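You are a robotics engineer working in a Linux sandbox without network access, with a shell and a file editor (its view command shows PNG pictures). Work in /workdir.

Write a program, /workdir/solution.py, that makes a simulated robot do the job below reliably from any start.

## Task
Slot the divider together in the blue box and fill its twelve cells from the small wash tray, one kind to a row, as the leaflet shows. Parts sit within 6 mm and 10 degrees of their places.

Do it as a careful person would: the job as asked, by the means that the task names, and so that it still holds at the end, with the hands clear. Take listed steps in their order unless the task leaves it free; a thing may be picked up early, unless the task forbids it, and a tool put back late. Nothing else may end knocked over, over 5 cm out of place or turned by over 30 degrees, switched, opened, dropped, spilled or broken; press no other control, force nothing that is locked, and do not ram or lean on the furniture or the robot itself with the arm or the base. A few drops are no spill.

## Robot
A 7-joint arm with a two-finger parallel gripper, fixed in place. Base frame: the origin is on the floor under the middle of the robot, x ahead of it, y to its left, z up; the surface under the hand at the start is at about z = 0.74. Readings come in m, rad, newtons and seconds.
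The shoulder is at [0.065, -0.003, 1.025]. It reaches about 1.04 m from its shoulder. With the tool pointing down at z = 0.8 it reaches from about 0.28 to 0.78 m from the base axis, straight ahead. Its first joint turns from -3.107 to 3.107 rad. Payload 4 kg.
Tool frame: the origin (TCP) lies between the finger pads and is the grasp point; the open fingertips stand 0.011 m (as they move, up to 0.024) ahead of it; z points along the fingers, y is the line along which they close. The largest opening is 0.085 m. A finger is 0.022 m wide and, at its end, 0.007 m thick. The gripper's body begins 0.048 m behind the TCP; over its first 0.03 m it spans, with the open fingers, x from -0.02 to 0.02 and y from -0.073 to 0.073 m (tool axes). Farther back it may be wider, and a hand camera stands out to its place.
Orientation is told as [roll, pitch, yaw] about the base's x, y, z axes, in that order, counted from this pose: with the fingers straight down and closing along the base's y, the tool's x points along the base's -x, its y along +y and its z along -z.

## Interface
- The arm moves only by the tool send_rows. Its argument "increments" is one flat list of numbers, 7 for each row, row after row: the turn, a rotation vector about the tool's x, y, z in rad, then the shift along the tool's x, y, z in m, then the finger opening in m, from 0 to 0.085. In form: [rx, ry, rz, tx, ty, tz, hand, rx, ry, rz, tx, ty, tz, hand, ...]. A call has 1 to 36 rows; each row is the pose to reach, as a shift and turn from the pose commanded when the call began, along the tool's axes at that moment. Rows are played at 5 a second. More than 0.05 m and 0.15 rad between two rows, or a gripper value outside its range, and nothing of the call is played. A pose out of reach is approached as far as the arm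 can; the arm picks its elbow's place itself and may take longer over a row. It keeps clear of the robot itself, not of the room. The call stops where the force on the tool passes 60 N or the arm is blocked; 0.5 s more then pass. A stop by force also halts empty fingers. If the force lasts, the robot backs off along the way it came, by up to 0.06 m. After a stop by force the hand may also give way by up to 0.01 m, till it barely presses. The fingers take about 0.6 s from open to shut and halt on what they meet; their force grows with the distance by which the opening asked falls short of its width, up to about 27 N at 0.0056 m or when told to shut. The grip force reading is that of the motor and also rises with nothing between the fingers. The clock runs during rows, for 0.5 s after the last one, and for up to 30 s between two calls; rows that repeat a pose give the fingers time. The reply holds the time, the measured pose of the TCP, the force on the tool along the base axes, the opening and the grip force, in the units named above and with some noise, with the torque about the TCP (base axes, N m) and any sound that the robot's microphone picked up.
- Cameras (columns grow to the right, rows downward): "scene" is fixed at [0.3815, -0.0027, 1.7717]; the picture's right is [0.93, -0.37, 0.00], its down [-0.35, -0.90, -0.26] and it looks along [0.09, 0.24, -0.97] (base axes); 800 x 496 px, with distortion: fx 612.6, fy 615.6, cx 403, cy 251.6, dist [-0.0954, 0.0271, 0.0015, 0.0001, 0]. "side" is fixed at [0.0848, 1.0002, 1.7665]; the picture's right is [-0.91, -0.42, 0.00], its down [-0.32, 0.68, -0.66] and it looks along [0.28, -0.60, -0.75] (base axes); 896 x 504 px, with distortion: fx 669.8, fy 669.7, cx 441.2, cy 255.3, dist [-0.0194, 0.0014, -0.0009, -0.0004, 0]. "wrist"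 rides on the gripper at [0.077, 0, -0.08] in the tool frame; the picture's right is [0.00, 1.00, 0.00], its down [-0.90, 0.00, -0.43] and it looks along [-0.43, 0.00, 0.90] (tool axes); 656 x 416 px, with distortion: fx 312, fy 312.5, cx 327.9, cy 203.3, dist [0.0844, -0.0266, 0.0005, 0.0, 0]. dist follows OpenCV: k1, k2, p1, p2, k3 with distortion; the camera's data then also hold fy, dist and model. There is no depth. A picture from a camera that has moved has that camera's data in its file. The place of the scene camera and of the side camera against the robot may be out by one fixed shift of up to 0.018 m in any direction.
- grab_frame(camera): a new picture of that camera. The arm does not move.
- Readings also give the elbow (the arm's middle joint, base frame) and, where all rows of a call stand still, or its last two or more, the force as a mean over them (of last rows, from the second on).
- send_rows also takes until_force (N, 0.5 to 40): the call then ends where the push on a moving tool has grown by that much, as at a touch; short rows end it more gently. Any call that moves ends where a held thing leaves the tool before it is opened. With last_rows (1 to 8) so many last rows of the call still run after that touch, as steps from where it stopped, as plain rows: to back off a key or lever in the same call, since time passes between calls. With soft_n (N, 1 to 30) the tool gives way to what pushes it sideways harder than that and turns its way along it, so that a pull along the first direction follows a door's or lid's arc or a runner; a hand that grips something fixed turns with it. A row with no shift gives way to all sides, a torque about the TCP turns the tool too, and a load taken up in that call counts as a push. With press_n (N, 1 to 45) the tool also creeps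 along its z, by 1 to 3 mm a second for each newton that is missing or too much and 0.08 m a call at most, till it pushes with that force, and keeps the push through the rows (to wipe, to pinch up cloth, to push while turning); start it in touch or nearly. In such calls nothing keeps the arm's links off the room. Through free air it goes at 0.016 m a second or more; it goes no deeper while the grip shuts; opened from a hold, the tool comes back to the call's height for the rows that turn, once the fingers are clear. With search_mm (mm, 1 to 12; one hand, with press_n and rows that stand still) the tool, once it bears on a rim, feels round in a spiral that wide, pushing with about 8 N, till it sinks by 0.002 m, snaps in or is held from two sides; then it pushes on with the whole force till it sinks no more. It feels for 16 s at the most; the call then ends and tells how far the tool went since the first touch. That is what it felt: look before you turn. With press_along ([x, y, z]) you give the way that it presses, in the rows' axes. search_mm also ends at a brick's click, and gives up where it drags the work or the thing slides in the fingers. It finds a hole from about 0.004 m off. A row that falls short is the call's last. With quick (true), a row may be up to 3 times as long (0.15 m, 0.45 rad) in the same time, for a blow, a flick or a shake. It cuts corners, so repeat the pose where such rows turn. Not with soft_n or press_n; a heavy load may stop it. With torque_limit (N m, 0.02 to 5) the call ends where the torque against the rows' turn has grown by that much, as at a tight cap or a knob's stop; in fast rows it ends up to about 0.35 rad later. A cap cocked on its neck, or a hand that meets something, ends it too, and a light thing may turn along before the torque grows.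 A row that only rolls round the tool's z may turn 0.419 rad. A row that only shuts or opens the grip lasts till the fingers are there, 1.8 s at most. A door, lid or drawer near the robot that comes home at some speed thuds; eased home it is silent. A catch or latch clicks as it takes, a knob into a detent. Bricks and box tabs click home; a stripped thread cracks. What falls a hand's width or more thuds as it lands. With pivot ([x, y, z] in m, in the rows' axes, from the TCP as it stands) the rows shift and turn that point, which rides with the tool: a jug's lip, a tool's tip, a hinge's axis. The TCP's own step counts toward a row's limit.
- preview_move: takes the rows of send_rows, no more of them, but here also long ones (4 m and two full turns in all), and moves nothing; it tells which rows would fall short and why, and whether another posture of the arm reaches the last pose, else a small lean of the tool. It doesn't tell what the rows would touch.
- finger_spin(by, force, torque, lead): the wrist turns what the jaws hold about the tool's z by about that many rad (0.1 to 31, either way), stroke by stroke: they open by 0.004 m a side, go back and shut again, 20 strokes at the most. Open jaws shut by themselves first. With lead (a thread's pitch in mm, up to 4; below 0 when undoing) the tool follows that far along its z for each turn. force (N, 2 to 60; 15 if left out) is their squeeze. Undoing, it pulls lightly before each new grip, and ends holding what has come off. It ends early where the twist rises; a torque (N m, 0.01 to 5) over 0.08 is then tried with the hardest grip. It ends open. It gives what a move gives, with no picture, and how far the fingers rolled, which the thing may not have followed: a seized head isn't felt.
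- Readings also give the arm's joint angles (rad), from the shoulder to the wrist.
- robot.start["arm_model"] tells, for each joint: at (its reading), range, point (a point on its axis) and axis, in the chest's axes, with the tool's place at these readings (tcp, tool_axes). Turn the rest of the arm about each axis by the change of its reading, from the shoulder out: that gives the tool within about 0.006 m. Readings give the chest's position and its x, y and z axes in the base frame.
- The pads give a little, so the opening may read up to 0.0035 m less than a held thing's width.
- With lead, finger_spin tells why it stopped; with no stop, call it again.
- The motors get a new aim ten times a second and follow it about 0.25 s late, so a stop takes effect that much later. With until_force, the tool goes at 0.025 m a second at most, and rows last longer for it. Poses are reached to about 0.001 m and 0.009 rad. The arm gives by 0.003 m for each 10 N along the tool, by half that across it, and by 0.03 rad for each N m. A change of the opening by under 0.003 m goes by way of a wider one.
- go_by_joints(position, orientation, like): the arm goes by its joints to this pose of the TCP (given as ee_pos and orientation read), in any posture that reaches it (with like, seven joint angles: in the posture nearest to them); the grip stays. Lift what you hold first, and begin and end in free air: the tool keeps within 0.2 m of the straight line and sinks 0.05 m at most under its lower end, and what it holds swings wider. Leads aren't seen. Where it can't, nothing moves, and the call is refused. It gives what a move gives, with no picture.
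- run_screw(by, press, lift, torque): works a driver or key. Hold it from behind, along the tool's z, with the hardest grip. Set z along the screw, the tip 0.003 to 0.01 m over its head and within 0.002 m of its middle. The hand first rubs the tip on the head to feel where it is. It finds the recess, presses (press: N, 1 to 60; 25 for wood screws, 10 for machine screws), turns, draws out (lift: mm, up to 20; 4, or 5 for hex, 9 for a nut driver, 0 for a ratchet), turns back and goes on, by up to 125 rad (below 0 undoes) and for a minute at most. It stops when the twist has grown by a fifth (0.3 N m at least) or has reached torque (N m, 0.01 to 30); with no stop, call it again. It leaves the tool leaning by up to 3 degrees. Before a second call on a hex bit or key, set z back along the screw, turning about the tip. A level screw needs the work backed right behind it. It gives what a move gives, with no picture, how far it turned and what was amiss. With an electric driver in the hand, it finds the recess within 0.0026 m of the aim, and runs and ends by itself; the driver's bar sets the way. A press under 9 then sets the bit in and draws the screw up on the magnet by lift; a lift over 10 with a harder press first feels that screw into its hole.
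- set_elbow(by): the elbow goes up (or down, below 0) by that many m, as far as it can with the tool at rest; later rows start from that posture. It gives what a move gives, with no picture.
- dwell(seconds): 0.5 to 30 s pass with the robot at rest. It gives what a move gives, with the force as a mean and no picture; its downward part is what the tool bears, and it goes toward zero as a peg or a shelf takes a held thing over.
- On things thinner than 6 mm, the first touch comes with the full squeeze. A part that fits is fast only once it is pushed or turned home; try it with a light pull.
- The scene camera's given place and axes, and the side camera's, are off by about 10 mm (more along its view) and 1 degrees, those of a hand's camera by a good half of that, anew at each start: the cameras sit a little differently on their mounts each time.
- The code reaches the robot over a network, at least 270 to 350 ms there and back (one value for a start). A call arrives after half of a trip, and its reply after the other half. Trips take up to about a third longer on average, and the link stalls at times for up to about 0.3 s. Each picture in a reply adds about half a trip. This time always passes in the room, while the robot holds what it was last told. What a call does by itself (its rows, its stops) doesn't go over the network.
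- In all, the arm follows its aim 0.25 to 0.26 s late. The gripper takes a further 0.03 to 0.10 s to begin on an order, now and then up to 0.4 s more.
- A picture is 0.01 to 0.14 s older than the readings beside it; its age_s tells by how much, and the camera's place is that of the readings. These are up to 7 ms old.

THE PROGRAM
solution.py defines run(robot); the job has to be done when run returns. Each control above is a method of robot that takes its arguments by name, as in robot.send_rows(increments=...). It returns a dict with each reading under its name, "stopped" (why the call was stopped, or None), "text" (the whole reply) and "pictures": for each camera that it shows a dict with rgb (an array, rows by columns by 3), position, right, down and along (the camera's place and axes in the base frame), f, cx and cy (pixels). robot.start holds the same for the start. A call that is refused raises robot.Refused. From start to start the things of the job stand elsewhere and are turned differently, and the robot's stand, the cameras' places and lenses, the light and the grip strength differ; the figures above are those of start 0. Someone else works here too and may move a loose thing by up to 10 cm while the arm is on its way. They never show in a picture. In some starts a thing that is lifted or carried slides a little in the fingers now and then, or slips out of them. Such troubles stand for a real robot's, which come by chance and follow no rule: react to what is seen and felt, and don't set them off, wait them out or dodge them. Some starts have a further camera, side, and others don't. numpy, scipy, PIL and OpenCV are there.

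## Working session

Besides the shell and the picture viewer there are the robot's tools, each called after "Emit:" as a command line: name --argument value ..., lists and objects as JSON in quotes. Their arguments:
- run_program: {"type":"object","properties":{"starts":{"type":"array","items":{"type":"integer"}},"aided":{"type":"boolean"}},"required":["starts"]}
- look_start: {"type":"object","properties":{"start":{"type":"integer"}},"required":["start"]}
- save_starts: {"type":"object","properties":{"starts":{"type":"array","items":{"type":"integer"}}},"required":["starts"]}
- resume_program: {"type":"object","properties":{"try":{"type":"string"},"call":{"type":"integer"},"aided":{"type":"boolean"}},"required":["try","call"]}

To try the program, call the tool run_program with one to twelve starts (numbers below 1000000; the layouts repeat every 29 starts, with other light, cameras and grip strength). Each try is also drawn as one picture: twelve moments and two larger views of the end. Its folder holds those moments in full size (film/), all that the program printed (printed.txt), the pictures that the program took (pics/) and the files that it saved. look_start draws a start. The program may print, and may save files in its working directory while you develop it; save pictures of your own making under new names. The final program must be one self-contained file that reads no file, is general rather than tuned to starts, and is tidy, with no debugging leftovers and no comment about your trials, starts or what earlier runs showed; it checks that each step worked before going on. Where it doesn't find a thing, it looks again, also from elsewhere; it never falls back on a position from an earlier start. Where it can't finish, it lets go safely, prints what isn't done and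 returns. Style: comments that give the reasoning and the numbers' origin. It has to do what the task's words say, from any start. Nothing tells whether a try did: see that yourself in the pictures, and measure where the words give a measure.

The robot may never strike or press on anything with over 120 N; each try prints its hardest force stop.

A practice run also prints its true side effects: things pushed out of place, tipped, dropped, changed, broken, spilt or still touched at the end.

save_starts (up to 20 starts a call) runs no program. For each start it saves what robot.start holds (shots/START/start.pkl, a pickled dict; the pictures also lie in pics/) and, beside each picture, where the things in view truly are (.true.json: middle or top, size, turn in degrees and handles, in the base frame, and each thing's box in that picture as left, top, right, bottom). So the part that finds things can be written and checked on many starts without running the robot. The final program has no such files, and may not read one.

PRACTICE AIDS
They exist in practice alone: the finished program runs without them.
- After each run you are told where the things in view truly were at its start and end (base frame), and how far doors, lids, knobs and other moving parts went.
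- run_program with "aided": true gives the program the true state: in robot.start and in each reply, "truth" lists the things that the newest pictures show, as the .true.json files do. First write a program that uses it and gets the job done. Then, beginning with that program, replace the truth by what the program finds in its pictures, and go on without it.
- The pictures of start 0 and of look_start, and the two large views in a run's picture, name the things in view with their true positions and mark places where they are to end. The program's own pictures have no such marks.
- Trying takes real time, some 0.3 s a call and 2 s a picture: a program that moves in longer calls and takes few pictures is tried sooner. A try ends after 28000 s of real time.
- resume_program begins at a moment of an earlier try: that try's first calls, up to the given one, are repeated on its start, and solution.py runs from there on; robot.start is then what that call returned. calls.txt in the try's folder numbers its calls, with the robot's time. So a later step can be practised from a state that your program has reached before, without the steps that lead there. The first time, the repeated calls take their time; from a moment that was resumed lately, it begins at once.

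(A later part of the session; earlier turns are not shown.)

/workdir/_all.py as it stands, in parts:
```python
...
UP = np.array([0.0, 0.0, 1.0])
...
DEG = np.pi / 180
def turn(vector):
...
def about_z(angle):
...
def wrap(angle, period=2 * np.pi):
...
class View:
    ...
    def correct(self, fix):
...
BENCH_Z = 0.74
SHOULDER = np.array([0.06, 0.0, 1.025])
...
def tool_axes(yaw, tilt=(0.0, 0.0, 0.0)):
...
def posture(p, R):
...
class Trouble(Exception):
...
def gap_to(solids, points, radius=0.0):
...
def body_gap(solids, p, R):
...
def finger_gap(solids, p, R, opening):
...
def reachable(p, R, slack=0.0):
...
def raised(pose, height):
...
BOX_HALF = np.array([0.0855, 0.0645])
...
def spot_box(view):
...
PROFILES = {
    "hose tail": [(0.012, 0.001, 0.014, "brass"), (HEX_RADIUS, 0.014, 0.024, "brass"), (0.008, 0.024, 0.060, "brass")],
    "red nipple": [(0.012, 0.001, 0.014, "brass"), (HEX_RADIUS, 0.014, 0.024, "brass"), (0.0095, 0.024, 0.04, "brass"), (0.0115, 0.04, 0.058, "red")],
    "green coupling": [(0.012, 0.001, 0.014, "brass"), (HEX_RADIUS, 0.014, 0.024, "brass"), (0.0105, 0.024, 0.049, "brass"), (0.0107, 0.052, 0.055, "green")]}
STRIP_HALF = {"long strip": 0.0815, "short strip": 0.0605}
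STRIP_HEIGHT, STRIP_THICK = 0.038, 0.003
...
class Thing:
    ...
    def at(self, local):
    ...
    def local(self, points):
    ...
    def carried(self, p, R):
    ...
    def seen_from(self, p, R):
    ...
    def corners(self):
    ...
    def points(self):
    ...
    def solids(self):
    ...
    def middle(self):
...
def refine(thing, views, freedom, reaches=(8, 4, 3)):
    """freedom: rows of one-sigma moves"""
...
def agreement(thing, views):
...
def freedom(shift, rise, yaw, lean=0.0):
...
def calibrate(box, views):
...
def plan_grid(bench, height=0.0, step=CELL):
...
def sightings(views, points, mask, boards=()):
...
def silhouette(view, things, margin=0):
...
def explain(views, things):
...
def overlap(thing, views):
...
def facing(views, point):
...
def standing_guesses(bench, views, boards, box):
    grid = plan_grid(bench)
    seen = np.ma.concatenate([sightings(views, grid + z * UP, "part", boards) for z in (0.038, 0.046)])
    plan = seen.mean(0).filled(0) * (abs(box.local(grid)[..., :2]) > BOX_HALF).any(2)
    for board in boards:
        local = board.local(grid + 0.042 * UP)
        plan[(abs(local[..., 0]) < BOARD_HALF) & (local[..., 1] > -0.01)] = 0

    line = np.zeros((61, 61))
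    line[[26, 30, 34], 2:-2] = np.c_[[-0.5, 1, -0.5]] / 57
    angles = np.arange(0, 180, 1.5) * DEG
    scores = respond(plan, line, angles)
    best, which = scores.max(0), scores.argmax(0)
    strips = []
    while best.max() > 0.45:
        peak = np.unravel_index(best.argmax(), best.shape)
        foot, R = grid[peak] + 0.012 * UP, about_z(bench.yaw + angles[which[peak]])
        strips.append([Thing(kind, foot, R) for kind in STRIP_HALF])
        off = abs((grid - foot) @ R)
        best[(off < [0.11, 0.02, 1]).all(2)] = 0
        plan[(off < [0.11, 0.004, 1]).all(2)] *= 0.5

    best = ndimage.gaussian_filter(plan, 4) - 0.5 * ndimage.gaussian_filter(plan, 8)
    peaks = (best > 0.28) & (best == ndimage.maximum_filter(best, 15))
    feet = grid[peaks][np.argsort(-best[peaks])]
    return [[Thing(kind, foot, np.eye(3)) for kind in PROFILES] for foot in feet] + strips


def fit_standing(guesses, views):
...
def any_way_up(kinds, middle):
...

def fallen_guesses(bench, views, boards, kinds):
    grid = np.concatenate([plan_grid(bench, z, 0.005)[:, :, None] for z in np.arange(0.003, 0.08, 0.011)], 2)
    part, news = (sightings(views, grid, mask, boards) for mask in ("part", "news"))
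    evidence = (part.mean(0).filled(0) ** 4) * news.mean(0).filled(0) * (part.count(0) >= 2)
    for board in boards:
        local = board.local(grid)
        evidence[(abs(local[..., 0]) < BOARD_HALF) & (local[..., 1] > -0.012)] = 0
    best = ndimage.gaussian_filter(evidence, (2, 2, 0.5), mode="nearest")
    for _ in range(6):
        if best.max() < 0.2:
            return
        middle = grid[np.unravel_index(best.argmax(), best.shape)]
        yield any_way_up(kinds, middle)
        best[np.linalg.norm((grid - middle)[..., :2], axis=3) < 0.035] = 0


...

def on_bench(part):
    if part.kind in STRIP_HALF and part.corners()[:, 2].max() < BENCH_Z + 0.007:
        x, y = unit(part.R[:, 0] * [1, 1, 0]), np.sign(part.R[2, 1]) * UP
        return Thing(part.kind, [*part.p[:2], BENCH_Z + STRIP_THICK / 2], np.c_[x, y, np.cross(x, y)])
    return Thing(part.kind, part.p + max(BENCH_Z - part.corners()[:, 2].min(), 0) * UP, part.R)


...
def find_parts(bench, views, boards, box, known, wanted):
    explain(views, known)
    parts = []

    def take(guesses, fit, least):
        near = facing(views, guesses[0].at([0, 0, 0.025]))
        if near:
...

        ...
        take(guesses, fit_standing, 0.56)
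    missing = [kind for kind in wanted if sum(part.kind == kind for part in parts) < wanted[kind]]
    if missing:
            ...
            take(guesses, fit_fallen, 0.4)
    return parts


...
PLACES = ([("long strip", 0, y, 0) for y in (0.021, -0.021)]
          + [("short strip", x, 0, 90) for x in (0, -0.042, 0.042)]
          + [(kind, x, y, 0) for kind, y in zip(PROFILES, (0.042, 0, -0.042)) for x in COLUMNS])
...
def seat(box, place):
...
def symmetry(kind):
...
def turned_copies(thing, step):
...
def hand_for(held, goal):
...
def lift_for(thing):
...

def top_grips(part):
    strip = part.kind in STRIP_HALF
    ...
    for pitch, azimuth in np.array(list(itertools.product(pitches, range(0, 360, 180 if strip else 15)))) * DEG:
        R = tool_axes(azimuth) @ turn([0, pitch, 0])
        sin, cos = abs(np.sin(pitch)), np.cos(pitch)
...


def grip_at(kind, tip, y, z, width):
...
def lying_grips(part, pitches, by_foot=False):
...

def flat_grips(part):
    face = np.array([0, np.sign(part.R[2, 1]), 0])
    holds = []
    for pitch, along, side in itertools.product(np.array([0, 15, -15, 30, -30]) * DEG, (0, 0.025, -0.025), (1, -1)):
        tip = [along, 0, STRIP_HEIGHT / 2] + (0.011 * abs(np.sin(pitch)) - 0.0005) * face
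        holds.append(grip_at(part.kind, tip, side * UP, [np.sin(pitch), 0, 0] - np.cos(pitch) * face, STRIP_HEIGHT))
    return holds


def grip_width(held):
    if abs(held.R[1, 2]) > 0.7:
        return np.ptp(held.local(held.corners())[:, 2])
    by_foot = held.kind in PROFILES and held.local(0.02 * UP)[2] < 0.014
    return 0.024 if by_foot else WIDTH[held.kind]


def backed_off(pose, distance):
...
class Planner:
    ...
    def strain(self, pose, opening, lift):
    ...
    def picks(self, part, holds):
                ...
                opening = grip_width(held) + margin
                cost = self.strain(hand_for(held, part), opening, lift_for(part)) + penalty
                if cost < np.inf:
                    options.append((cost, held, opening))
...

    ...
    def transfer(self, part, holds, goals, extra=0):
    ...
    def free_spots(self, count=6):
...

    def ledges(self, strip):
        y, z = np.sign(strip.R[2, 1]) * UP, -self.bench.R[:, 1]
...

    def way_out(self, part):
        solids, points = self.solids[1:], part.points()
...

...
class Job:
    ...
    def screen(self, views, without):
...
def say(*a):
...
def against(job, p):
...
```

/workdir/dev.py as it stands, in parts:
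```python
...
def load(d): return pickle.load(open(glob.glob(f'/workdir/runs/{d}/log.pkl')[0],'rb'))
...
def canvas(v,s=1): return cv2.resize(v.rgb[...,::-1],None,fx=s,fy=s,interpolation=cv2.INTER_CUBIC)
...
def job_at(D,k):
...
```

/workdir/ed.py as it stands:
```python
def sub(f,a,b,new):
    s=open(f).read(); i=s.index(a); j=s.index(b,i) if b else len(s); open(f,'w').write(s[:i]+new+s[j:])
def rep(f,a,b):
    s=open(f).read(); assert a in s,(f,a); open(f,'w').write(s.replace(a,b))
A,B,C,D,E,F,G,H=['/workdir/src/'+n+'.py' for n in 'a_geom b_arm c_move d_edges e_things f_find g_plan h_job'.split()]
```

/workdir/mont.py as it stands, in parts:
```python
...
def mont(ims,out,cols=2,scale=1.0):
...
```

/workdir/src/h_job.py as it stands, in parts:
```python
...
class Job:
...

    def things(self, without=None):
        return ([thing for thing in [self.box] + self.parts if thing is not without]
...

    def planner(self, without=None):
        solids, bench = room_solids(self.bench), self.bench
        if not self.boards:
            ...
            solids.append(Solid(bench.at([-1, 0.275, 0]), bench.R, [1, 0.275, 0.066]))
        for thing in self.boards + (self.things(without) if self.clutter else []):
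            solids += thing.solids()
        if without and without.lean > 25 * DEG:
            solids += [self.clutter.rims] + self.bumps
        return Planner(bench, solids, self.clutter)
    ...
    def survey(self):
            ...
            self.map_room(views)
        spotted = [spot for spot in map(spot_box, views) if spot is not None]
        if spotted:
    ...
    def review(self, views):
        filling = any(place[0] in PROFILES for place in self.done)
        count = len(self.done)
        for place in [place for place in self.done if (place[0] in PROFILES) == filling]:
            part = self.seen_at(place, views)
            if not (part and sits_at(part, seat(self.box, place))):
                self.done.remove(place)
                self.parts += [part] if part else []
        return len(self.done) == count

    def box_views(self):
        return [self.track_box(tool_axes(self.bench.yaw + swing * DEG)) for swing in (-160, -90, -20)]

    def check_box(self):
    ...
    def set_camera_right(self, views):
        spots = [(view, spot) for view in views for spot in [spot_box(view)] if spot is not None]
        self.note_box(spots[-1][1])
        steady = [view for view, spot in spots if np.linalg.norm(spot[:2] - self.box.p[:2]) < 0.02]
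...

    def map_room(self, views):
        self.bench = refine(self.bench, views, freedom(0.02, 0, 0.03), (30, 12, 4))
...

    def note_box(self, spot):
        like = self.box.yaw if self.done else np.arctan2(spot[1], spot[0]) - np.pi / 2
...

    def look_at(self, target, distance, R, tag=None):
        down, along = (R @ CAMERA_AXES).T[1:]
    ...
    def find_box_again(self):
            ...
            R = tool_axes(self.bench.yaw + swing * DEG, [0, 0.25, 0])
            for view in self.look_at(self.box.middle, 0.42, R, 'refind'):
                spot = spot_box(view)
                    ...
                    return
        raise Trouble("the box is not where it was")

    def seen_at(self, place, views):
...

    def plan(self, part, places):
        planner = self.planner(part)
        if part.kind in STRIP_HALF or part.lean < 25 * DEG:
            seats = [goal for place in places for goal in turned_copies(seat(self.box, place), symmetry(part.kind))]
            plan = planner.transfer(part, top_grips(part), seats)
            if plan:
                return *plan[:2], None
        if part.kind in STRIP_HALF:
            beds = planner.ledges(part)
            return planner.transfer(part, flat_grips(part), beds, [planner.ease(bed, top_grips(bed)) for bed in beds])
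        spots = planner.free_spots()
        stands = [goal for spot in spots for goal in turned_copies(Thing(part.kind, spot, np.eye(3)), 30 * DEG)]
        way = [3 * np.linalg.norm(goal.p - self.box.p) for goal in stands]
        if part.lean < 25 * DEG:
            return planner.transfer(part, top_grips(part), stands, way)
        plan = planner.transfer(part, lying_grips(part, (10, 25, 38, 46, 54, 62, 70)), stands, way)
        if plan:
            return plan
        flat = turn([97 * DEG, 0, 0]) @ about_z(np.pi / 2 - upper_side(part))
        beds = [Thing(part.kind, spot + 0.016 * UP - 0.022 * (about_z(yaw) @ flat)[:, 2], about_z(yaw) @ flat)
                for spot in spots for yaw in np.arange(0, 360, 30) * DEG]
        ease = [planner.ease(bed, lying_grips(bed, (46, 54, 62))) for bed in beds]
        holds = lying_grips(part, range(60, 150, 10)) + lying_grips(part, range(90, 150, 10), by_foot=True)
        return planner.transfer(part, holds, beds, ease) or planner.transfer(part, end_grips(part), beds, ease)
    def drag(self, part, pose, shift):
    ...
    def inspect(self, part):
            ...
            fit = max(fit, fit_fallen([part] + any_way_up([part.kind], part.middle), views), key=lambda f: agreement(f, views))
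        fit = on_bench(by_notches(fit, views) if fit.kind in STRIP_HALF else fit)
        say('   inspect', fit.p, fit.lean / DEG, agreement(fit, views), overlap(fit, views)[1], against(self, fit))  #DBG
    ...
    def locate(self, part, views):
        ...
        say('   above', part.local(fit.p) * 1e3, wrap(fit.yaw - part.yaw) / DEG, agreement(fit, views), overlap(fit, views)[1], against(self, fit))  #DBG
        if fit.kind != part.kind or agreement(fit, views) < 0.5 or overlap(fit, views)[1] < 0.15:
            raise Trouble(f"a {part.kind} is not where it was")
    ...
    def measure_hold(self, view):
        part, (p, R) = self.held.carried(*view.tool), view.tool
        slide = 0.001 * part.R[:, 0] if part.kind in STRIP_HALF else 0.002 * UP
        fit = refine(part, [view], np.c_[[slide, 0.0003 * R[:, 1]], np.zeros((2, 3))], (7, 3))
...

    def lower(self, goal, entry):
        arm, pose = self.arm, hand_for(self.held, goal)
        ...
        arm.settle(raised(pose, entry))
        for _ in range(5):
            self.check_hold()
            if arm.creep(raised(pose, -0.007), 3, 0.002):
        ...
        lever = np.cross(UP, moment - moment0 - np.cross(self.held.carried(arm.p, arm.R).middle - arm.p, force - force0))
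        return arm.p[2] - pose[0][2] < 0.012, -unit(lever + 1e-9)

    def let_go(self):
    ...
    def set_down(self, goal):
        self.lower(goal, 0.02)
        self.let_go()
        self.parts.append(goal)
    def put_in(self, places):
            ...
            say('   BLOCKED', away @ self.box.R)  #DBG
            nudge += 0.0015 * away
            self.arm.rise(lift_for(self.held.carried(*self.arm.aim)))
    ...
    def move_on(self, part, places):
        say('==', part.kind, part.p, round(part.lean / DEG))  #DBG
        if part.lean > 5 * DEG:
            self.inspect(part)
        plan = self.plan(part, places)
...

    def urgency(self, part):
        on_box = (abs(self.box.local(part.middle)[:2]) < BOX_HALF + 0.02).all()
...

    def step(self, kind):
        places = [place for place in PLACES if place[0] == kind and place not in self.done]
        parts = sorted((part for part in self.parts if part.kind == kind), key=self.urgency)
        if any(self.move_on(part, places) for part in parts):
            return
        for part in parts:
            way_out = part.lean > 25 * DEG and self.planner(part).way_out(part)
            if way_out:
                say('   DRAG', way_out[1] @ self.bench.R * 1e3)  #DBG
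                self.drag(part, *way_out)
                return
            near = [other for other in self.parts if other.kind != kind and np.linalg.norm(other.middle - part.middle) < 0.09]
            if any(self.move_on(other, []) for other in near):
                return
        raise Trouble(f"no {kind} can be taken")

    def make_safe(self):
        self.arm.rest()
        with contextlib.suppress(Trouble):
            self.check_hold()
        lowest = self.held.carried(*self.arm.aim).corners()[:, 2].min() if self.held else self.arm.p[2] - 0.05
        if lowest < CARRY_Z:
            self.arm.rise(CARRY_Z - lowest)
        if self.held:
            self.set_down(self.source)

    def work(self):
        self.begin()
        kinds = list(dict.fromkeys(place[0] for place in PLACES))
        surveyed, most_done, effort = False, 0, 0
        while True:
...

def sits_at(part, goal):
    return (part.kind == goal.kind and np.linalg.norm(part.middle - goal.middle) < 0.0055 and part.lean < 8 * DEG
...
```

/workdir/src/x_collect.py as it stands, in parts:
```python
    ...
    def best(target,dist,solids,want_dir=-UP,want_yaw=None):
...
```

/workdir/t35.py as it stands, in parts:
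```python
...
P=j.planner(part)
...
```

View /tmp/m.png

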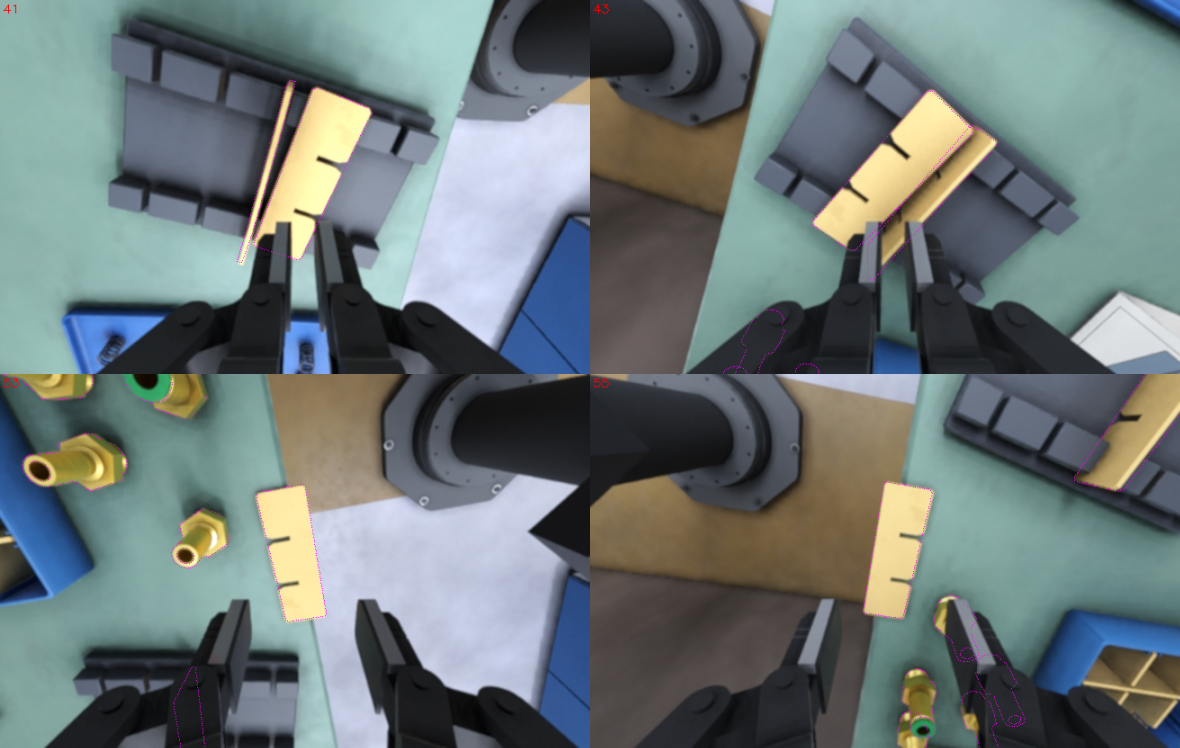

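```bash
cd /workdir && grep -n "==\|above\|hold\|seated\|lean\|plan" runs/015_start11/out.txt | grep -v pic | grep -B4 -A3 "hold.*tilt 7" | cut -c1-190; grep -n -B12 "TROUBLE a part" runs/015_start1[12]/out.txt | awk '{ if ($0 ~ /seated/) print }' | sed -E "s/.*\('(.).*\) \[(.*)\] (\S+) (\S+) T(\[.*\] (\S+)|\?).*/\1 \3 \4 \6 |/" | tr '\n' ' '; echo; grep "try\|SURVEY" runs/015_start14/out.txt | head -12; grep -B3 BLOCKED runs/015_start*/out.txt | grep "lean\|BLOCKED" | cut -c1-150;  cat >> t35.py <<'E'
print()
for h in (top_grips(fit)[12],top_grips(fit)[10]):
  for p in PLACES[2:5]:
    if p in j.done: continue
    for g in turned_copies(seat(j.box,p),np.pi):
        pose=hand_for(h,g); print(reachable(*pose),reachable(*raised(pose,.08)),posture(*pose),np.array([body_gap(P.everything,*pose),body_gap(P.solids,*backed_off(pose,.08)),finger_gap(P.solids,*pose,.011)])*1e3)
E
python t35.py | tail -8
```

```text
449:   seated? ('green coupling', -0.021, -0.042, 0) [-0.62  0.29  0.  ] -4.282 0.887 T?
450:== green coupling [0.68 0.21 0.74] 0
451:   plan pitch -24 0.042 via None
454:   above [ 1.53 -1.1   0.  ] -0.902 0.82 0.779 T[ 1.4 -1.  -0.5] -0.4 tilt 0
462:   hold [0.14 0.03 0.47] [ 3.25 -0.    7.31] 0.574 T[-1.4 -0.9 -0.6] 0.9 tilt 7 T[-1.3 -0.9 -1.1] -7.1 tilt 7
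474:   seated? ('green coupling', 0.063, -0.042, 0) [-0.2   0.73  0.  ] 0.212 0.92 T[-0.4 -1.3 -0.5] -7.2 tilt 0
475:== green coupling [0.7  0.4  0.74] 0
476:   plan pitch 24 0.042 via None
r 1.197 0.778 0.8 | g 7.938 0.869 0.6 | r -0.159 0.882 -1.5 | g 0.108 0.849 -0.3 | h -0.255 0.753 0.4 | h -0.298 0.876 -0.7 | r -0.695 0.744 -1.1 | h 0.738 0.866 0.4 | h -0.547 0.876 0.1 | g 6.655 0.731  | g -0.32 0.751  | r 0.706 0.797 1.3 | r -0.536 0.761 -0.1 | h 0.038 0.927 -0.5 | g -0.167 0.807  | g -9.186 0.818  | h -1.603 0.848 -0.2 | h 0.115 0.884 -0.5 | r 0.366 0.708 -0.2 | h 0.602 0.764 0.0 | r 0.212 0.868 0.6 | r 0.318 0.709 -0.3 | 
SURVEY done 0 parts {'hose tail': 4, 'green coupling': 4, 'red nipple': 4, 'long strip': 2, 'short strip': 2} []
SURVEY done 4 parts {'hose tail': 4, 'red nipple': 4, 'green coupling': 4, 'short strip': 1} []
runs/015_start10/out.txt-   lean [ 0.25 -0.32 38.6 ] [2.47 0.66 2.04] [-0.01  0.04 -0.04]
runs/015_start10/out.txt:   BLOCKED [-0.23  0.97 -0.  ]
runs/015_start10/out.txt-   lean [ 2.02 -0.69 39.9 ] [-0.58 -0.48  1.81] [-0.03 -0.11 -0.01]
runs/015_start10/out.txt:   BLOCKED [-0.2  -0.98 -0.  ]
runs/015_start13/out.txt-   lean [-0.45  1.3  33.1 ] [-0.19 -1.57  1.54] [-0.04  0.13  0.04]
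runs/015_start13/out.txt:   BLOCKED [-0.08  1.   -0.  ]
runs/015_start14/out.txt-   lean [ 0.76 -0.69 38.3 ] [-2.1   0.39  2.73] [ 0.02 -0.11  0.02]
runs/015_start14/out.txt:   BLOCKED [ 0.1 -1.  -0. ]
runs/015_start15/out.txt-   lean [-0.09  0.59 38.2 ] [1.13 0.61 2.89] [ 0.07  0.22 -0.04]
runs/015_start15/out.txt:   BLOCKED [ 0.97 -0.22 -0.  ]
runs/015_start15/out.txt-   lean [ 0.15 -0.37 38.19] [-1.29 -0.    2.8 ] [ 0.   -0.17 -0.04]
runs/015_start15/out.txt:   BLOCKED [-1.   -0.01 -0.  ]
False False (array([ 0.71,  1.57,  0.  ,  0.03,  0.06,  2.32, -3.05]), np.float64(0.9141665134426364)) [-39.67  17.32   4.49]
False False (array([ 0.64,  0.86,  0.  ,  1.83, -2.86,  0.34,  2.97]), np.float64(0.4574147561236265)) [ 0.21 40.    4.49]
False False (array([ 0.66,  1.57,  0.  ,  0.03,  0.11,  2.32, -2.99]), np.float64(0.9179198013892096)) [-39.88  17.15   4.49]
False False (array([ 0.55,  0.87,  0.  ,  1.8 , -2.65,  0.34,  2.84]), np.float64(0.46487052670843354)) [ 0.21 40.    4.49]
False False (array([ 0.7 ,  1.51,  0.  ,  0.03,  0.04,  2.12, -3.06]), np.float64(0.8475314932588536)) [39.67 40.    4.89]
False True (array([ 0.66,  0.85,  0.  ,  1.57, -0.28,  0.21,  0.38]), np.float64(0.526161349976261)) [28.15 40.    4.89]
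False False (array([ 0.65,  1.51,  0.  ,  0.03,  0.07,  2.12, -3.  ]), np.float64(0.8515785222444975)) [39.43 40.    4.89]
False True (array([ 0.58,  0.86,  0.  ,  1.54, -0.42,  0.24,  0.57]), np.float64(0.5326557177871848)) [28.17 40.    4.89]
```

```bash
cd /workdir && cat > t36.py <<'E'
import glob,re,numpy as np
np.set_printoptions(precision=1,suppress=True,linewidth=200)
R=[];K=[]
for f in sorted(glob.glob('runs/01[3-9]*/out.txt')):
    for l in open(f):
        if l.startswith('=='): kind=l.split()[1]
        if ' pic ' in l: pic=l.split()[1]
        if l.strip().startswith('plan'): pitch=l.split()[2]
        if l.strip().startswith('hold') and kind in('hose','red','green'):
            m=re.findall(r'T\[([^\]]*)\] (\S+) tilt (\d+)',l)
            if len(m)==2:
                R.append([float(re.search(r'\] (\S+) T',l).group(1))*100,float(m[0][1]),float(m[1][1]),int(m[0][2]),float(m[0][0].split()[2]),float(m[1][0].split()[2]),int(pitch)]); K.append((f[5:-8],kind,pic))
R=np.array(R); print(len(R),'rms',np.sqrt((R**2).mean(0)))
for r,k in zip(R,K):
    if abs(r[1])>3 or abs(r[2])>3 or r[3]>3 or abs(r[4])>2 or abs(r[5])>2.5: print(k,r)
E
python t36.py
```

```text
137 rms [70.2  0.9  1.3  1.6  0.9  1.2 19.8]
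('013_start17', 'hose', '40') [ 67.6  -3.1  -1.1   1.    2.3   1.2 -24. ]
('013_start17', 'hose', '43') [60.  -0.1  0.9  0.   0.3  3.4 33. ]
('013_start17', 'red', '76') [77.2  0.2  1.2  0.   5.1 -0.1  0. ]
('013_start3', 'hose', '44') [61.   0.   1.   0.   0.9  2.6 12. ]
('013_start3', 'green', '76') [ 46.2  -0.7   1.3   7.    0.2   0.4 -12. ]
('013_start8', 'hose', '37') [63.9  0.1 -0.9  1.   0.3  3.1 12. ]
('013_start8', 'red', '66') [ 73.9  -0.2  -0.2   0.    4.    0.9 -24. ]
('014_start17', 'green', '81') [ 36.7  -2.6  -3.6   1.    0.5  -1.  -24. ]
('014_start2', 'red', '55') [56.  -0.7 -4.7  1.  -0.1 -1.  12. ]
('014_start4', 'green', '84') [ 55.1   0.8   3.8   1.    0.1  -0.5 -12. ]
('014_start7', 'red', '55') [52.7  0.5  2.5  7.   0.1  0.1 48. ]
('014_start7', 'green', '64') [ 40.2   1.5   3.5   1.    0.3   0.3 -24. ]
('015_start1', 'hose', '40') [ 62.2   1.7  -0.3   8.    0.3  -0.1 -24. ]
('015_start1', 'red', '52') [ 71.4   1.9  -0.1   8.    0.4  -0.2 -24. ]
('015_start1', 'red', '55') [57.6 -0.1 -0.1  0.   0.5 -3.6 33. ]
('015_start10', 'hose', '45') [79.1  0.3  3.3  0.   0.6 -3.1 33. ]
('015_start10', 'red', '54') [75.3  0.4  0.4  0.   0.6 -2.7 33. ]
('015_start10', 'red', '57') [48.1  0.3 -1.7  0.   0.9 -2.8 41. ]
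('015_start11', 'green', '64') [ 57.4   0.9  -7.1   7.   -0.6  -1.1 -24. ]
('015_start12', 'red', '63') [40.   0.6 -0.4  0.   0.5 -4.6 41. ]
('015_start12', 'green', '97') [81.2 -0.4 -1.4  0.   2.2  1.1 12. ]
('015_start14', 'hose', '57') [86.  -0.6  0.4  6.   0.3 -3.4 48. ]
```

```bash
cd /workdir && sed -e "s/kind in('hose','red','green')/kind in('long','short')/" -e "s/abs(r\[1\])>3 or.*:/r[3]>0 or abs(r[4])>1.5 or r[0]<85:/" t36.py > t37.py; python t37.py; grep -B9 "hold.*tilt [678]" runs/015_start1/out.txt runs/015_start14/out.txt | sed -E 's/^runs.015_//; s/out.txt//' | cut -c1-190
```

```text
85 rms [92.9  0.3  0.3  0.3  0.8  0.8  6.5]
('013_start17', 'short', '31') [61.   0.2  0.2  0.   0.9  0.9  0. ]
('013_start3', 'long', '16') [ 95.9   0.    0.    1.    0.8   0.8 -10. ]
('014_start1', 'short', '91') [96.5 -0.  -0.   1.   1.9  1.9  0. ]
('014_start17', 'short', '31') [58.2 -0.3 -0.3  0.   1.3  1.3  0. ]
('014_start4', 'long', '19') [98.2 -0.1 -0.1  1.   0.3  0.3  0. ]
('014_start4', 'short', '31') [68.7 -0.5 -0.5  0.  -0.6 -0.6  0. ]
('014_start6', 'short', '31') [65.  -0.2 -0.2  0.   0.2  0.2  0. ]
('014_start7', 'long', '19') [96.6  0.2  0.2  1.   0.8  0.8  0. ]
('014_start7', 'short', '31') [69.5  0.4  0.4  0.   0.8  0.8  0. ]
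('015_start10', 'short', '29') [62.1 -0.2 -0.2  0.   0.9  0.9  0. ]
('015_start10', 'short', '33') [64.6 -0.3 -0.3  0.   0.6  0.6  0. ]
('015_start11', 'short', '31') [77.5 -0.5 -0.5  0.   0.5  0.5  0. ]
('015_start12', 'short', '31') [64.4 -0.4 -0.4  0.   1.2  1.2  0. ]
('015_start13', 'short', '23') [73.9  0.2  0.2  1.   1.2  1.2 10. ]
('015_start13', 'short', '24') [91.3 -0.3 -0.3  1.   0.6  0.6 10. ]
('015_start14', 'short', '45') [73.8  0.5  0.5  0.   1.3  1.3  0. ]
('015_start15', 'short', '29') [63.9  0.3  0.3  0.   1.2  1.2  0. ]
('015_start15', 'short', '33') [59.2 -0.5 -0.5  0.   0.8  0.8  0. ]
start1/-   above [ 0.01 -0.28  0.  ] 1.254 0.853 0.865 T[-0.6 -0.2  0. ] 1.7 tilt 0
start1/-   play 4  t 367.8 err [1.31 0.98 0.07] [-0.08 -0.09  1.47] z 0.849 F [-0.2 -0.2 -0.3] w 0.036 
start1/-   play 9 {'until_force': 4.0} t 370.5 err [ 1.71  0.78 -0.33] [-0.14  2.62  0.65] z 0.809 F [-0.3 -0.2  0. ] w 0.036 
start1/-   play 1 {'until_force': 4.0} t 371.5 err [ 0.61  0.18 -0.13] [1.24 1.41 1.47] z 0.809 F [ 0.7 -0.8 -0.2] w 0.036 
start1/-   play 4  t 373.3 err [ 0.71  0.28 -0.03] [1.24 1.41 1.47] z 0.809 F [-0.9 -0.4 -1. ] w 0.016 
start1/-   play 6 {'until_force': 12} t 375.5 err [0.11 0.58 0.07] [1.24 1.41 1.47] z 0.834 F [-0.2  0.8 -1. ] w 0.016 
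start1/-   play 4  t 377.1 err [-0.39 -0.02 -0.8 ] [1.24 1.41 1.47] z 0.889 F [ 0.6  0.3 -1.3] w 0.016 
start1/-   play 13  t 380.8 err [-0.71 -1.76 -0.25] [0.84 5.27 4.21] z 0.939 F [-0.6 -0.2 -0.7] w 0.016 
start1/-   pic 40 hover
start1/:   hold [ 0.12 -0.41  0.32] [ 0.81 -0.    1.83] 0.622 T[0.4 0.6 0.3] 1.7 tilt 8 T[ 0.1  0.4 -0.1] -0.3 tilt 8
--
start1/-   above [ 0.59 -0.03  0.  ] 1.72 0.824 0.836 T[-0.3 -0.   0. ] 2.0 tilt 0
start1/-   play 4  t 534.3 err [1.79 2.03 1.22] [-3.42 -4.31  2.07] z 0.85 F [0.  0.7 0.4] w 0.044 
start1/-   play 9 {'until_force': 4.0} t 537.0 err [1.69 1.33 0.72] [-3.42 -4.31  2.07] z 0.81 F [ 0.  -0.1 -0.3] w 0.044 
start1/-   play 1 {'until_force': 4.0} t 538.0 err [-0.31  0.23  0.42] [-3.42 -4.31  1.07] z 0.809 F [-0.1  0.9  0.6] w 0.044 
start1/-   play 4  t 540.0 err [-0.21  0.33  0.72] [-3.1  -6.11  1.89] z 0.81 F [0.5 0.  0.1] w 0.022 
start1/-   play 6 {'until_force': 12} t 542.1 err [ 0.19 -0.17  0.12] [-3.1  -6.11  1.89] z 0.834 F [ 0.3  0.1 -1.9] w 0.022 
start1/-   play 4  t 543.8 err [-0.21 -0.17 -0.3 ] [-3.42 -4.31  2.07] z 0.89 F [ 0.3  0.1 -1.8] w 0.022 
start1/-   play 13  t 547.4 err [-2.34 -1.87 -0.89] [-0.61  3.24  8.64] z 0.94 F [-0.5 -0.8 -1.2] w 0.022 
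start1/-   pic 52 hover
start1/:   hold [0.19 0.03 0.57] [ 0.81 -0.    1.83] 0.714 T[-0.5 -0.5  0.4] 1.9 tilt 8 T[-0.4 -0.5 -0.2] -0.1 tilt 8
--
start14/-   play 4  t 503.6 err [ 0.3   0.66 -0.28] [ 2.62 -0.59  4.3 ] z 0.847 F [ 0.   0.4 -0.8] w 0.036 
start14/-   play 9 {'until_force': 4.0} t 506.2 err [-0.3   1.36 -1.48] [ 2.62 -0.59  4.3 ] z 0.806 F [ 0.5 -0.1  0.1] w 0.036 
start14/-   play 1 {'until_force': 4.0} t 507.3 err [-0.1  -1.24  1.52] [ 3.28 -0.68  3.04] z 0.809 F [0.4 0.5 0.2] w 0.036 
start14/-   play 1 {'until_force': 4.0} t 508.4 err [ 0.    0.46 -0.38] [ 2.62 -0.59  4.3 ] z 0.807 F [ 0.3 -1.   0.7] w 0.036 
start14/-   play 4  t 510.4 err [ 0.1   0.06 -0.08] [ 2.62 -0.59  2.3 ] z 0.807 F [ 0.3 -0.2  0.4] w 0.017 
start14/-   play 6 {'until_force': 12} t 512.5 err [ 0.    0.16 -0.38] [ 2.62 -0.59  2.3 ] z 0.832 F [ 0.  -0.3 -0.3] w 0.017 
start14/-   play 4  t 514.2 err [-0.1   0.56 -0.5 ] [2.22 1.48 3.56] z 0.888 F [ 0.  -0.3 -0.7] w 0.017 
start14/-   play 15  t 518.1 err [-2.18 -1.62 -0.3 ] [ 6.2  -1.12 -3.74] z 0.867 F [-0.5  0.6 -1.5] w 0.017 
start14/-   pic 57 hover
start14/:   hold [-2.78  0.36  2.57] [ 0.74  0.   -0.67] 0.86 T[0.8 0.1 0.3] -0.6 tilt 6 T[ 0.8 -0.6 -3.4] 0.4 tilt 6
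```

```bash
cd /workdir && cat > t38.py <<'E'
from dev import *
D=load('015_start14'); j=job_at(D,13)
j.parts=[]; j.screen(j.V,None); explain(j.V,[])
for g in standing_guesses(j.bench,j.V,j.boards,j.box):
    if 'strip' in g[0].kind:
        near=facing(j.V,g[0].at([0,0,.025])); f=fit_standing(g,near); print(g[0].p,g[0].yaw/DEG,f.kind,f.p,f.yaw/DEG,agreement(f,near),overlap(f,near)[1])
print([(p[0],p[1]) for p in D['log'][13]['parts'] if 'strip' in p[0]])
grid = plan_grid(j.bench)
seen = np.ma.concatenate([sightings(j.V, grid + z * UP, "part", j.boards) for z in (0.038, 0.046)])
mont([cv2.resize((seen.mean(0).filled(0)*255).astype(np.uint8)[::-1][100:,200:480],None,fx=2.3,fy=2.3),canvas(j.V[1])],'/tmp/m.png',2,1)
E
python t38.py
```

```text
[0.38 0.49 0.75] 132.02152336144482 long strip [0.37 0.51 0.75] 132.54637677445587 0.8578431372549019 0.8468150844237057
[0.31 0.46 0.75] 132.02152336144482 short strip [0.31 0.46 0.75] 132.6832962630008 0.6360485268630849 0.7748477193569985
[0.34 0.48 0.75] 132.02152336144482 long strip [0.34 0.48 0.75] 132.58161127271313 0.8670658682634731 0.8520594985947078
[0.28 0.43 0.75] 132.02152336144482 short strip [0.29 0.43 0.75] 132.69877484955495 0.7097701149425287 0.8074508480301716
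[('long strip', array([0.37, 0.51, 0.75])), ('short strip', array([0.31, 0.46, 0.75])), ('short strip', array([0.29, 0.43, 0.75])), ('long strip', array([0.34, 0.48, 0.75]))]
```

View /tmp/m.png

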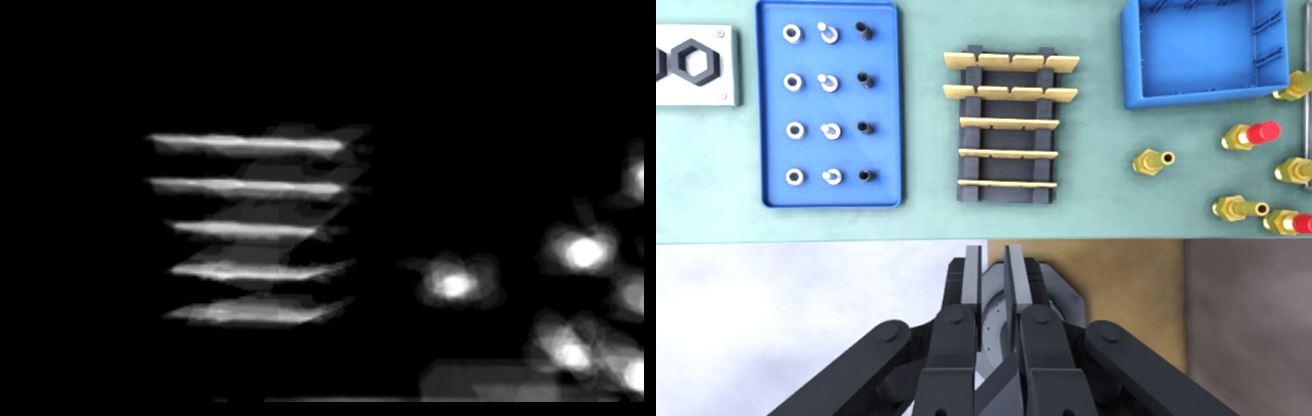

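```bash
cd /workdir && cat > e2.py <<'E'
from ed import *
rep(F,"while best.max() > 0.45:","while best.max() > 0.3:")
rep(F,"(part.mean(0).filled(0) ** 4) * news.mean(0).filled(0) *","part.mean(0).filled(0) ** 4 * np.sqrt(news.mean(0).filled(0)) *")
rep(F,"if best.max() < 0.2:","if best.max() < 0.1:")
sub(F,'''def fallen_guesses''','''    grid =''','''def unexplained_spots(bench, views, boards):
''')
rep(F,"        yield any_way_up(kinds, middle)\n","        yield middle\n")
rep(F,'''def on_bench(part):
''','''def at_rest(part):
    if part.lean < 3 * DEG:
        part = Thing(part.kind, part.middle - 0.022 * UP, about_z(part.yaw))
''')
rep(H,"on_bench(","at_rest(")
sub(F,'''    missing = [kind for kind in wanted''','''    return parts''','''    for middle in unexplained_spots(bench, views, boards) if missing() else ():
        if missing():
            take(any_way_up(missing(), middle), fit_fallen, 0.4)
''')
rep(F,'''    def take(guesses, fit, least):''','''    def missing():
        return list(wanted - collections.Counter(part.kind for part in parts))

    def take(guesses, fit, least):''')

# grips
sub(G,'''def top_grips(part):''','''        R = tool_axes(azimuth)''','''def top_grips(part, shallow=False):
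    strip = part.kind in STRIP_HALF
    if not strip:
        pitches, lowest = (0, 12, -12, 24, -24, 33, 41, 48), 0.043
    elif part.lean < 25 * DEG:
        pitches, lowest = (0, 10, -10, 20, -20, 28, -28), 0.026 if shallow else 0.017
    else:
        pitches, lowest = range(-45, 46, 15), 0.026
    holds = []
    for pitch, azimuth in np.array(list(itertools.product(pitches, range(0, 360, 180 if strip else 15)))) * DEG:
''')
sub(G,'''def flat_grips(part):''','''def grip_width''','''def flat_grips(part):
    face = np.array([0, np.sign(part.R[2, 1]), 0])
    roll = np.clip(np.arctan2(part.R[2, 2], abs(part.R[2, 1])), -25 * DEG, 25 * DEG)
    outward, across = np.cos(roll) * face + np.sin(roll) * UP, np.cos(roll) * UP - np.sin(roll) * face
    end = STRIP_HALF[part.kind] - 0.007
    holds = []
    for pitch, along, side in itertools.product(np.array([0, 15, -15, 30, -30]) * DEG, (0, 0.025, -0.025, end, -end), (1, -1)):
        depth = 0.0005 + STRIP_HEIGHT / 2 * abs(np.sin(roll)) - 0.011 * abs(np.sin(pitch))
        tip = [along, 0, STRIP_HEIGHT / 2] - depth * outward
        if abs(along) < end or pitch == 0:
            holds.append(grip_at(part.kind, tip, side * across, [np.sin(pitch), 0, 0] - np.cos(pitch) * outward, STRIP_HEIGHT))
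    return holds


''')
rep(G,'''                cost = self.strain(hand_for(held, part), opening, lift_for(part)) + penalty
''','''                cost = self.strain(hand_for(held, part), opening, lift_for(part)) + penalty + 30 * abs(held.middle[0]) * (part.kind in STRIP_HALF)
''')
sub(G,'''    def ledges(self, strip):''','''    def way_out''','''    def stands(self, kind):
        stands = [goal for spot in self.free_spots() for goal in turned_copies(Thing(kind, spot, np.eye(3)), 30 * DEG)]
        return [goal for goal in stands if self.is_free(goal) and self.bench.local(goal.corners())[:, 1].min() > 0.015]

    def is_free(self, goal):
        return gap_to(self.everything[1:], goal.points() + 0.017 * UP) > 0.009

    def ledges(self, strip):
        y, z = np.sign(strip.R[2, 1]) * UP, -self.bench.R[:, 1]
        beds = [Thing(strip.kind, self.bench.at([x, STRIP_HEIGHT - 0.015, STRIP_THICK / 2]), np.c_[np.cross(y, z), y, z])
                for x in np.arange(-STRIP_HALF[strip.kind] - 0.01, -1.2, -0.015)]
        ease = {bed: self.ease(bed, top_grips(bed)) for bed in beds if self.is_free(bed)}
        return {bed: cost for bed, cost in ease.items() if cost < np.inf}

''')
sub(H,'''    def plan(self, part, places):''','''        flat = turn(''','''    def plan(self, part, places):
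        planner = self.planner(part)
        strip, lying = part.kind in STRIP_HALF, part.lean > 25 * DEG
        seats = [goal for place in places for goal in turned_copies(seat(self.box, place), symmetry(part.kind))]
        if strip:
            choices = [top_grips(part), top_grips(part, shallow=True)]
        else:
            choices = [lying_grips(part, (10, 25, 38, 46, 54, 62, 70)) if lying else top_grips(part)]
        for holds in choices if strip or not lying else ():
            plan = planner.transfer(part, holds, seats)
            if plan:
                return *plan[:2], None
        stands = planner.stands(part.kind)
        for holds in choices:
            plan = planner.transfer(part, holds, stands, [3 * np.linalg.norm(goal.p - self.box.p) for goal in stands])
            if plan:
                return plan
        if not lying:
            return None
        if strip:
            ledges = planner.ledges(part)
            return planner.transfer(part, flat_grips(part), list(ledges), list(ledges.values()))
''')
rep(H,"for spot in spots for yaw in","for spot in planner.free_spots() for yaw in")

# box
sub(H,'''        spotted = [spot for spot in map''','''        close =''','''        if not any(map(self.note_box, reversed(views))) and first:
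            raise Trouble("the blue box is not in sight")
''')
sub(H,'''        self.note_box(spots[-1][1])''','''    def map_room''','''        self.note_box(spots[-1][0])
        steady = [view for view, spot in spots if np.linalg.norm(spot[:2] - self.box.p[:2]) < 0.045]
        box, fix = calibrate(self.box, steady)
        if len(steady) < 4 or min(agreement(box, [view]) for view in steady) < 0.5:
            raise Trouble("the box was moved")
        self.box, self.fix = box, fix
        for view in views:
            view.correct(fix)

''')
sub(H,'''    def note_box(self, spot):''','''    def look_at''','''    def note_box(self, view):
        spot = spot_box(view)
        if spot is None:
            return False
        like = self.box.yaw if self.done else np.arctan2(spot[1], spot[0]) - np.pi / 2
        box = Thing("box", [*spot[:2], BENCH_Z], about_z(like + wrap(spot[2] - like, np.pi)))
        self.box = refine(box, [view], freedom(0.005, 0, 0.05), (12, 6, 3))
        return True

''')
sub(H,'''            for view in self.look_at(self.box.middle, 0.42, R, 'refind'):''','''        raise Trouble("the box is not where''','''            if any(map(self.note_box, self.look_at(self.box.middle, 0.42, R, 'refind'))):
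                return
''')
# hold
sub(H,'''        slide = 0.001 * part.R''','''    def lower''','''        if part.kind in STRIP_HALF:
            fit = refine(part, [view], np.c_[[0.001 * part.R[:, 0], 0.0003 * R[:, 1]], np.zeros((2, 3))], (7, 3))
            self.held = fit.seen_from(p, R)
        fit = self.held.carried(p, R); say('   hold', (fit.middle - part.middle) @ R * 1e3, agreement(fit, [view]), against(self, part), against(self, fit))  #DBG
        view.clear *= 1 - silhouette(view, [self.held.carried(p, R)], 3)

''')
rep(H,"return arm.p[2] - pose[0][2] < 0.012, -unit","return arm.p[2] - pose[0][2] < (0.012 if goal.lean < 25 * DEG else 0.007), -unit")
rep(H,'''        self.lower(goal, 0.02)
        self.let_go()''','''        landed, _ = self.lower(goal, 0.02)
        if not landed and goal is not self.source:
            self.bumps += goal.solids()
            raise Trouble(f"a {goal.kind} cannot be set down there")
        self.let_go()''')
rep(H,'''        if without and without.lean > 25 * DEG:
            solids += [self.clutter.rims] + self.bumps''','''        if without:
            solids += self.bumps + [self.clutter.rims] * bool(without.lean > 25 * DEG)''')
rep(H,"nudge += 0.0015 * away","nudge += (0.0009 if goal.kind in STRIP_HALF else 0.0015) * away")
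rep(H,'''        for _ in range(5):
            choices''','''        for _ in range(7):
            choices''')
rep(H,"agreement(fit, views) < 0.5 or overlap","agreement(fit, views) < 0.42 or overlap")
rep(H,'''        if part.lean > 5 * DEG:
            self.inspect(part)''','''        if part.lean > 0.1 * DEG:
            self.inspect(part)''')
sub(H,'''    def urgency''','''    def make_safe''','''    def step(self, kind):
        places = [place for place in PLACES if place[0] == kind and place not in self.done]
        strays = [part for part in self.parts if (abs(self.box.local(part.middle)[:2]) < BOX_HALF + 0.005).all()]
        parts = sorted(strays or [part for part in self.parts if part.kind == kind], key=urgency)
        if any(self.move_on(part, places if part.kind == kind else []) for part in parts):
            return
        if not any(self.make_room(part) for part in parts):
            raise Trouble(f"no {kind} can be taken")

    def make_room(self, part):
        planner = self.planner(part)
        others = [other for other in self.parts if other is not part]
        in_way = [other for other in others if np.linalg.norm(other.middle - part.middle) < 0.09]
        if part.kind in STRIP_HALF and part.lean > 25 * DEG and not planner.ledges(part):
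            in_way = self.blocking_a_ledge(part)
        elif part.lean > 25 * DEG:
            way_out = planner.way_out(part)
            if way_out:
                say('   DRAG', way_out[1] @ self.bench.R * 1e3)  #DBG
                self.drag(part, *way_out)
                return True
        return any(self.move_on(other, []) for other in in_way)

    def blocking_a_ledge(self, strip):
        fittings = [part for part in self.parts if part.kind in PROFILES]
        options = [(cost, [part for part in fittings if gap_to(part.solids(), bed.points()) < 0.039])
                   for bed, cost in self.planner(strip, *fittings).ledges(strip).items()]
        return min(options, key=lambda option: option[0] + 3 * len(option[1]), default=(0, []))[1]

''')
rep(H,'''def sits_at(''','''def urgency(part):
    return (part.lean > 5 * DEG) != (part.kind in STRIP_HALF), np.linalg.norm(part.p - SHOULDER)


def sits_at(''')
sub(H,'''    def things(self''','''        solids, bench = room''','''    def things(self, *without):
        return ([thing for thing in [self.box] + self.parts if thing not in without]
                + [seat(self.box, place) for place in self.done if place not in without])

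    def planner(self, *without):
''')
rep(H,"(self.things(without) if self.clutter","(self.things(*without) if self.clutter")
rep(H,"bool(without.lean > 25","bool(without[0].lean > 25")
sub(H,'''        filling = any(''','''    def box_views''','''        filling = any(place[0] in PROFILES for place in self.done)
        before = set(self.done)
        for place in [place for place in PLACES if (place[0] in PROFILES) == filling or place not in self.done]:
            part = self.seen_at(place, views)
            if part and sits_at(part, seat(self.box, place)):
                self.done.add(place)
            else:
                self.done.discard(place)
                self.parts += [part] if part else []
        return self.done == before

''')
E
python e2.py; cat t22.py; grep -n "def seen_at" -A10 src/h_job.py
```

```text
from dev import *
D=load('010_start0'); J=job_at(D,13)
for k in range(29):
    s=pickle.load(open(f'shots/{k}/start.pkl','rb')); c,y,_=find_bench([View(s['pictures']['scene'])]); bench=Thing('bench',c,about_z(y))
    T=json.load(open(glob.glob(f'shots/{k}/pics/*scene.true.json')[0])); T=T if isinstance(T,list) else T['things']
    P=[from_truth(t) for t in T if t['name'] in NAMES]
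    cl=Clutter.__new__(Clutter); m=np.zeros((275,650),bool); m[-1,-1]=1; cl.bulk=Patch(bench,m,.03)
    pl=Planner(bench,room_solids(bench)+[x for p in P for x in p.solids()],cl); out=[]
    for kind in STRIP_HALF:
        beds=pl.ledges(Thing(kind,[0,0,0],turn([np.pi/2,0,0]))); e=np.array([pl.ease(b,top_grips(b)) for b in beds])
        out.append([round(bench.local(b.p)[0],2).item() for b,x in zip(beds,e) if x<np.inf])
    print(k,[(len(o),o[:1]+o[-1:]) for o in out],end='; ')
188:    def seen_at(self, place, views):
189-        goal = seat(self.box, place)
190-        self.screen(views, place)
191-        if goal.kind in STRIP_HALF:
192-            part = refine(goal, views, freedom(0.0005, 0, 0.005), (3,))
193-        else:
194-            part = sharpen(goal, views, freedom(0.002, 0, 0.02), (6, 4, 3))
195-        say('   seated?', place, goal.local(part.p) * 1e3, wrap(part.yaw - goal.yaw) / DEG, agreement(part, views), against(self, part))  #DBG
196-        return part if agreement(part, views) > 0.35 else None
197-
198-    def plan(self, part, places):
```

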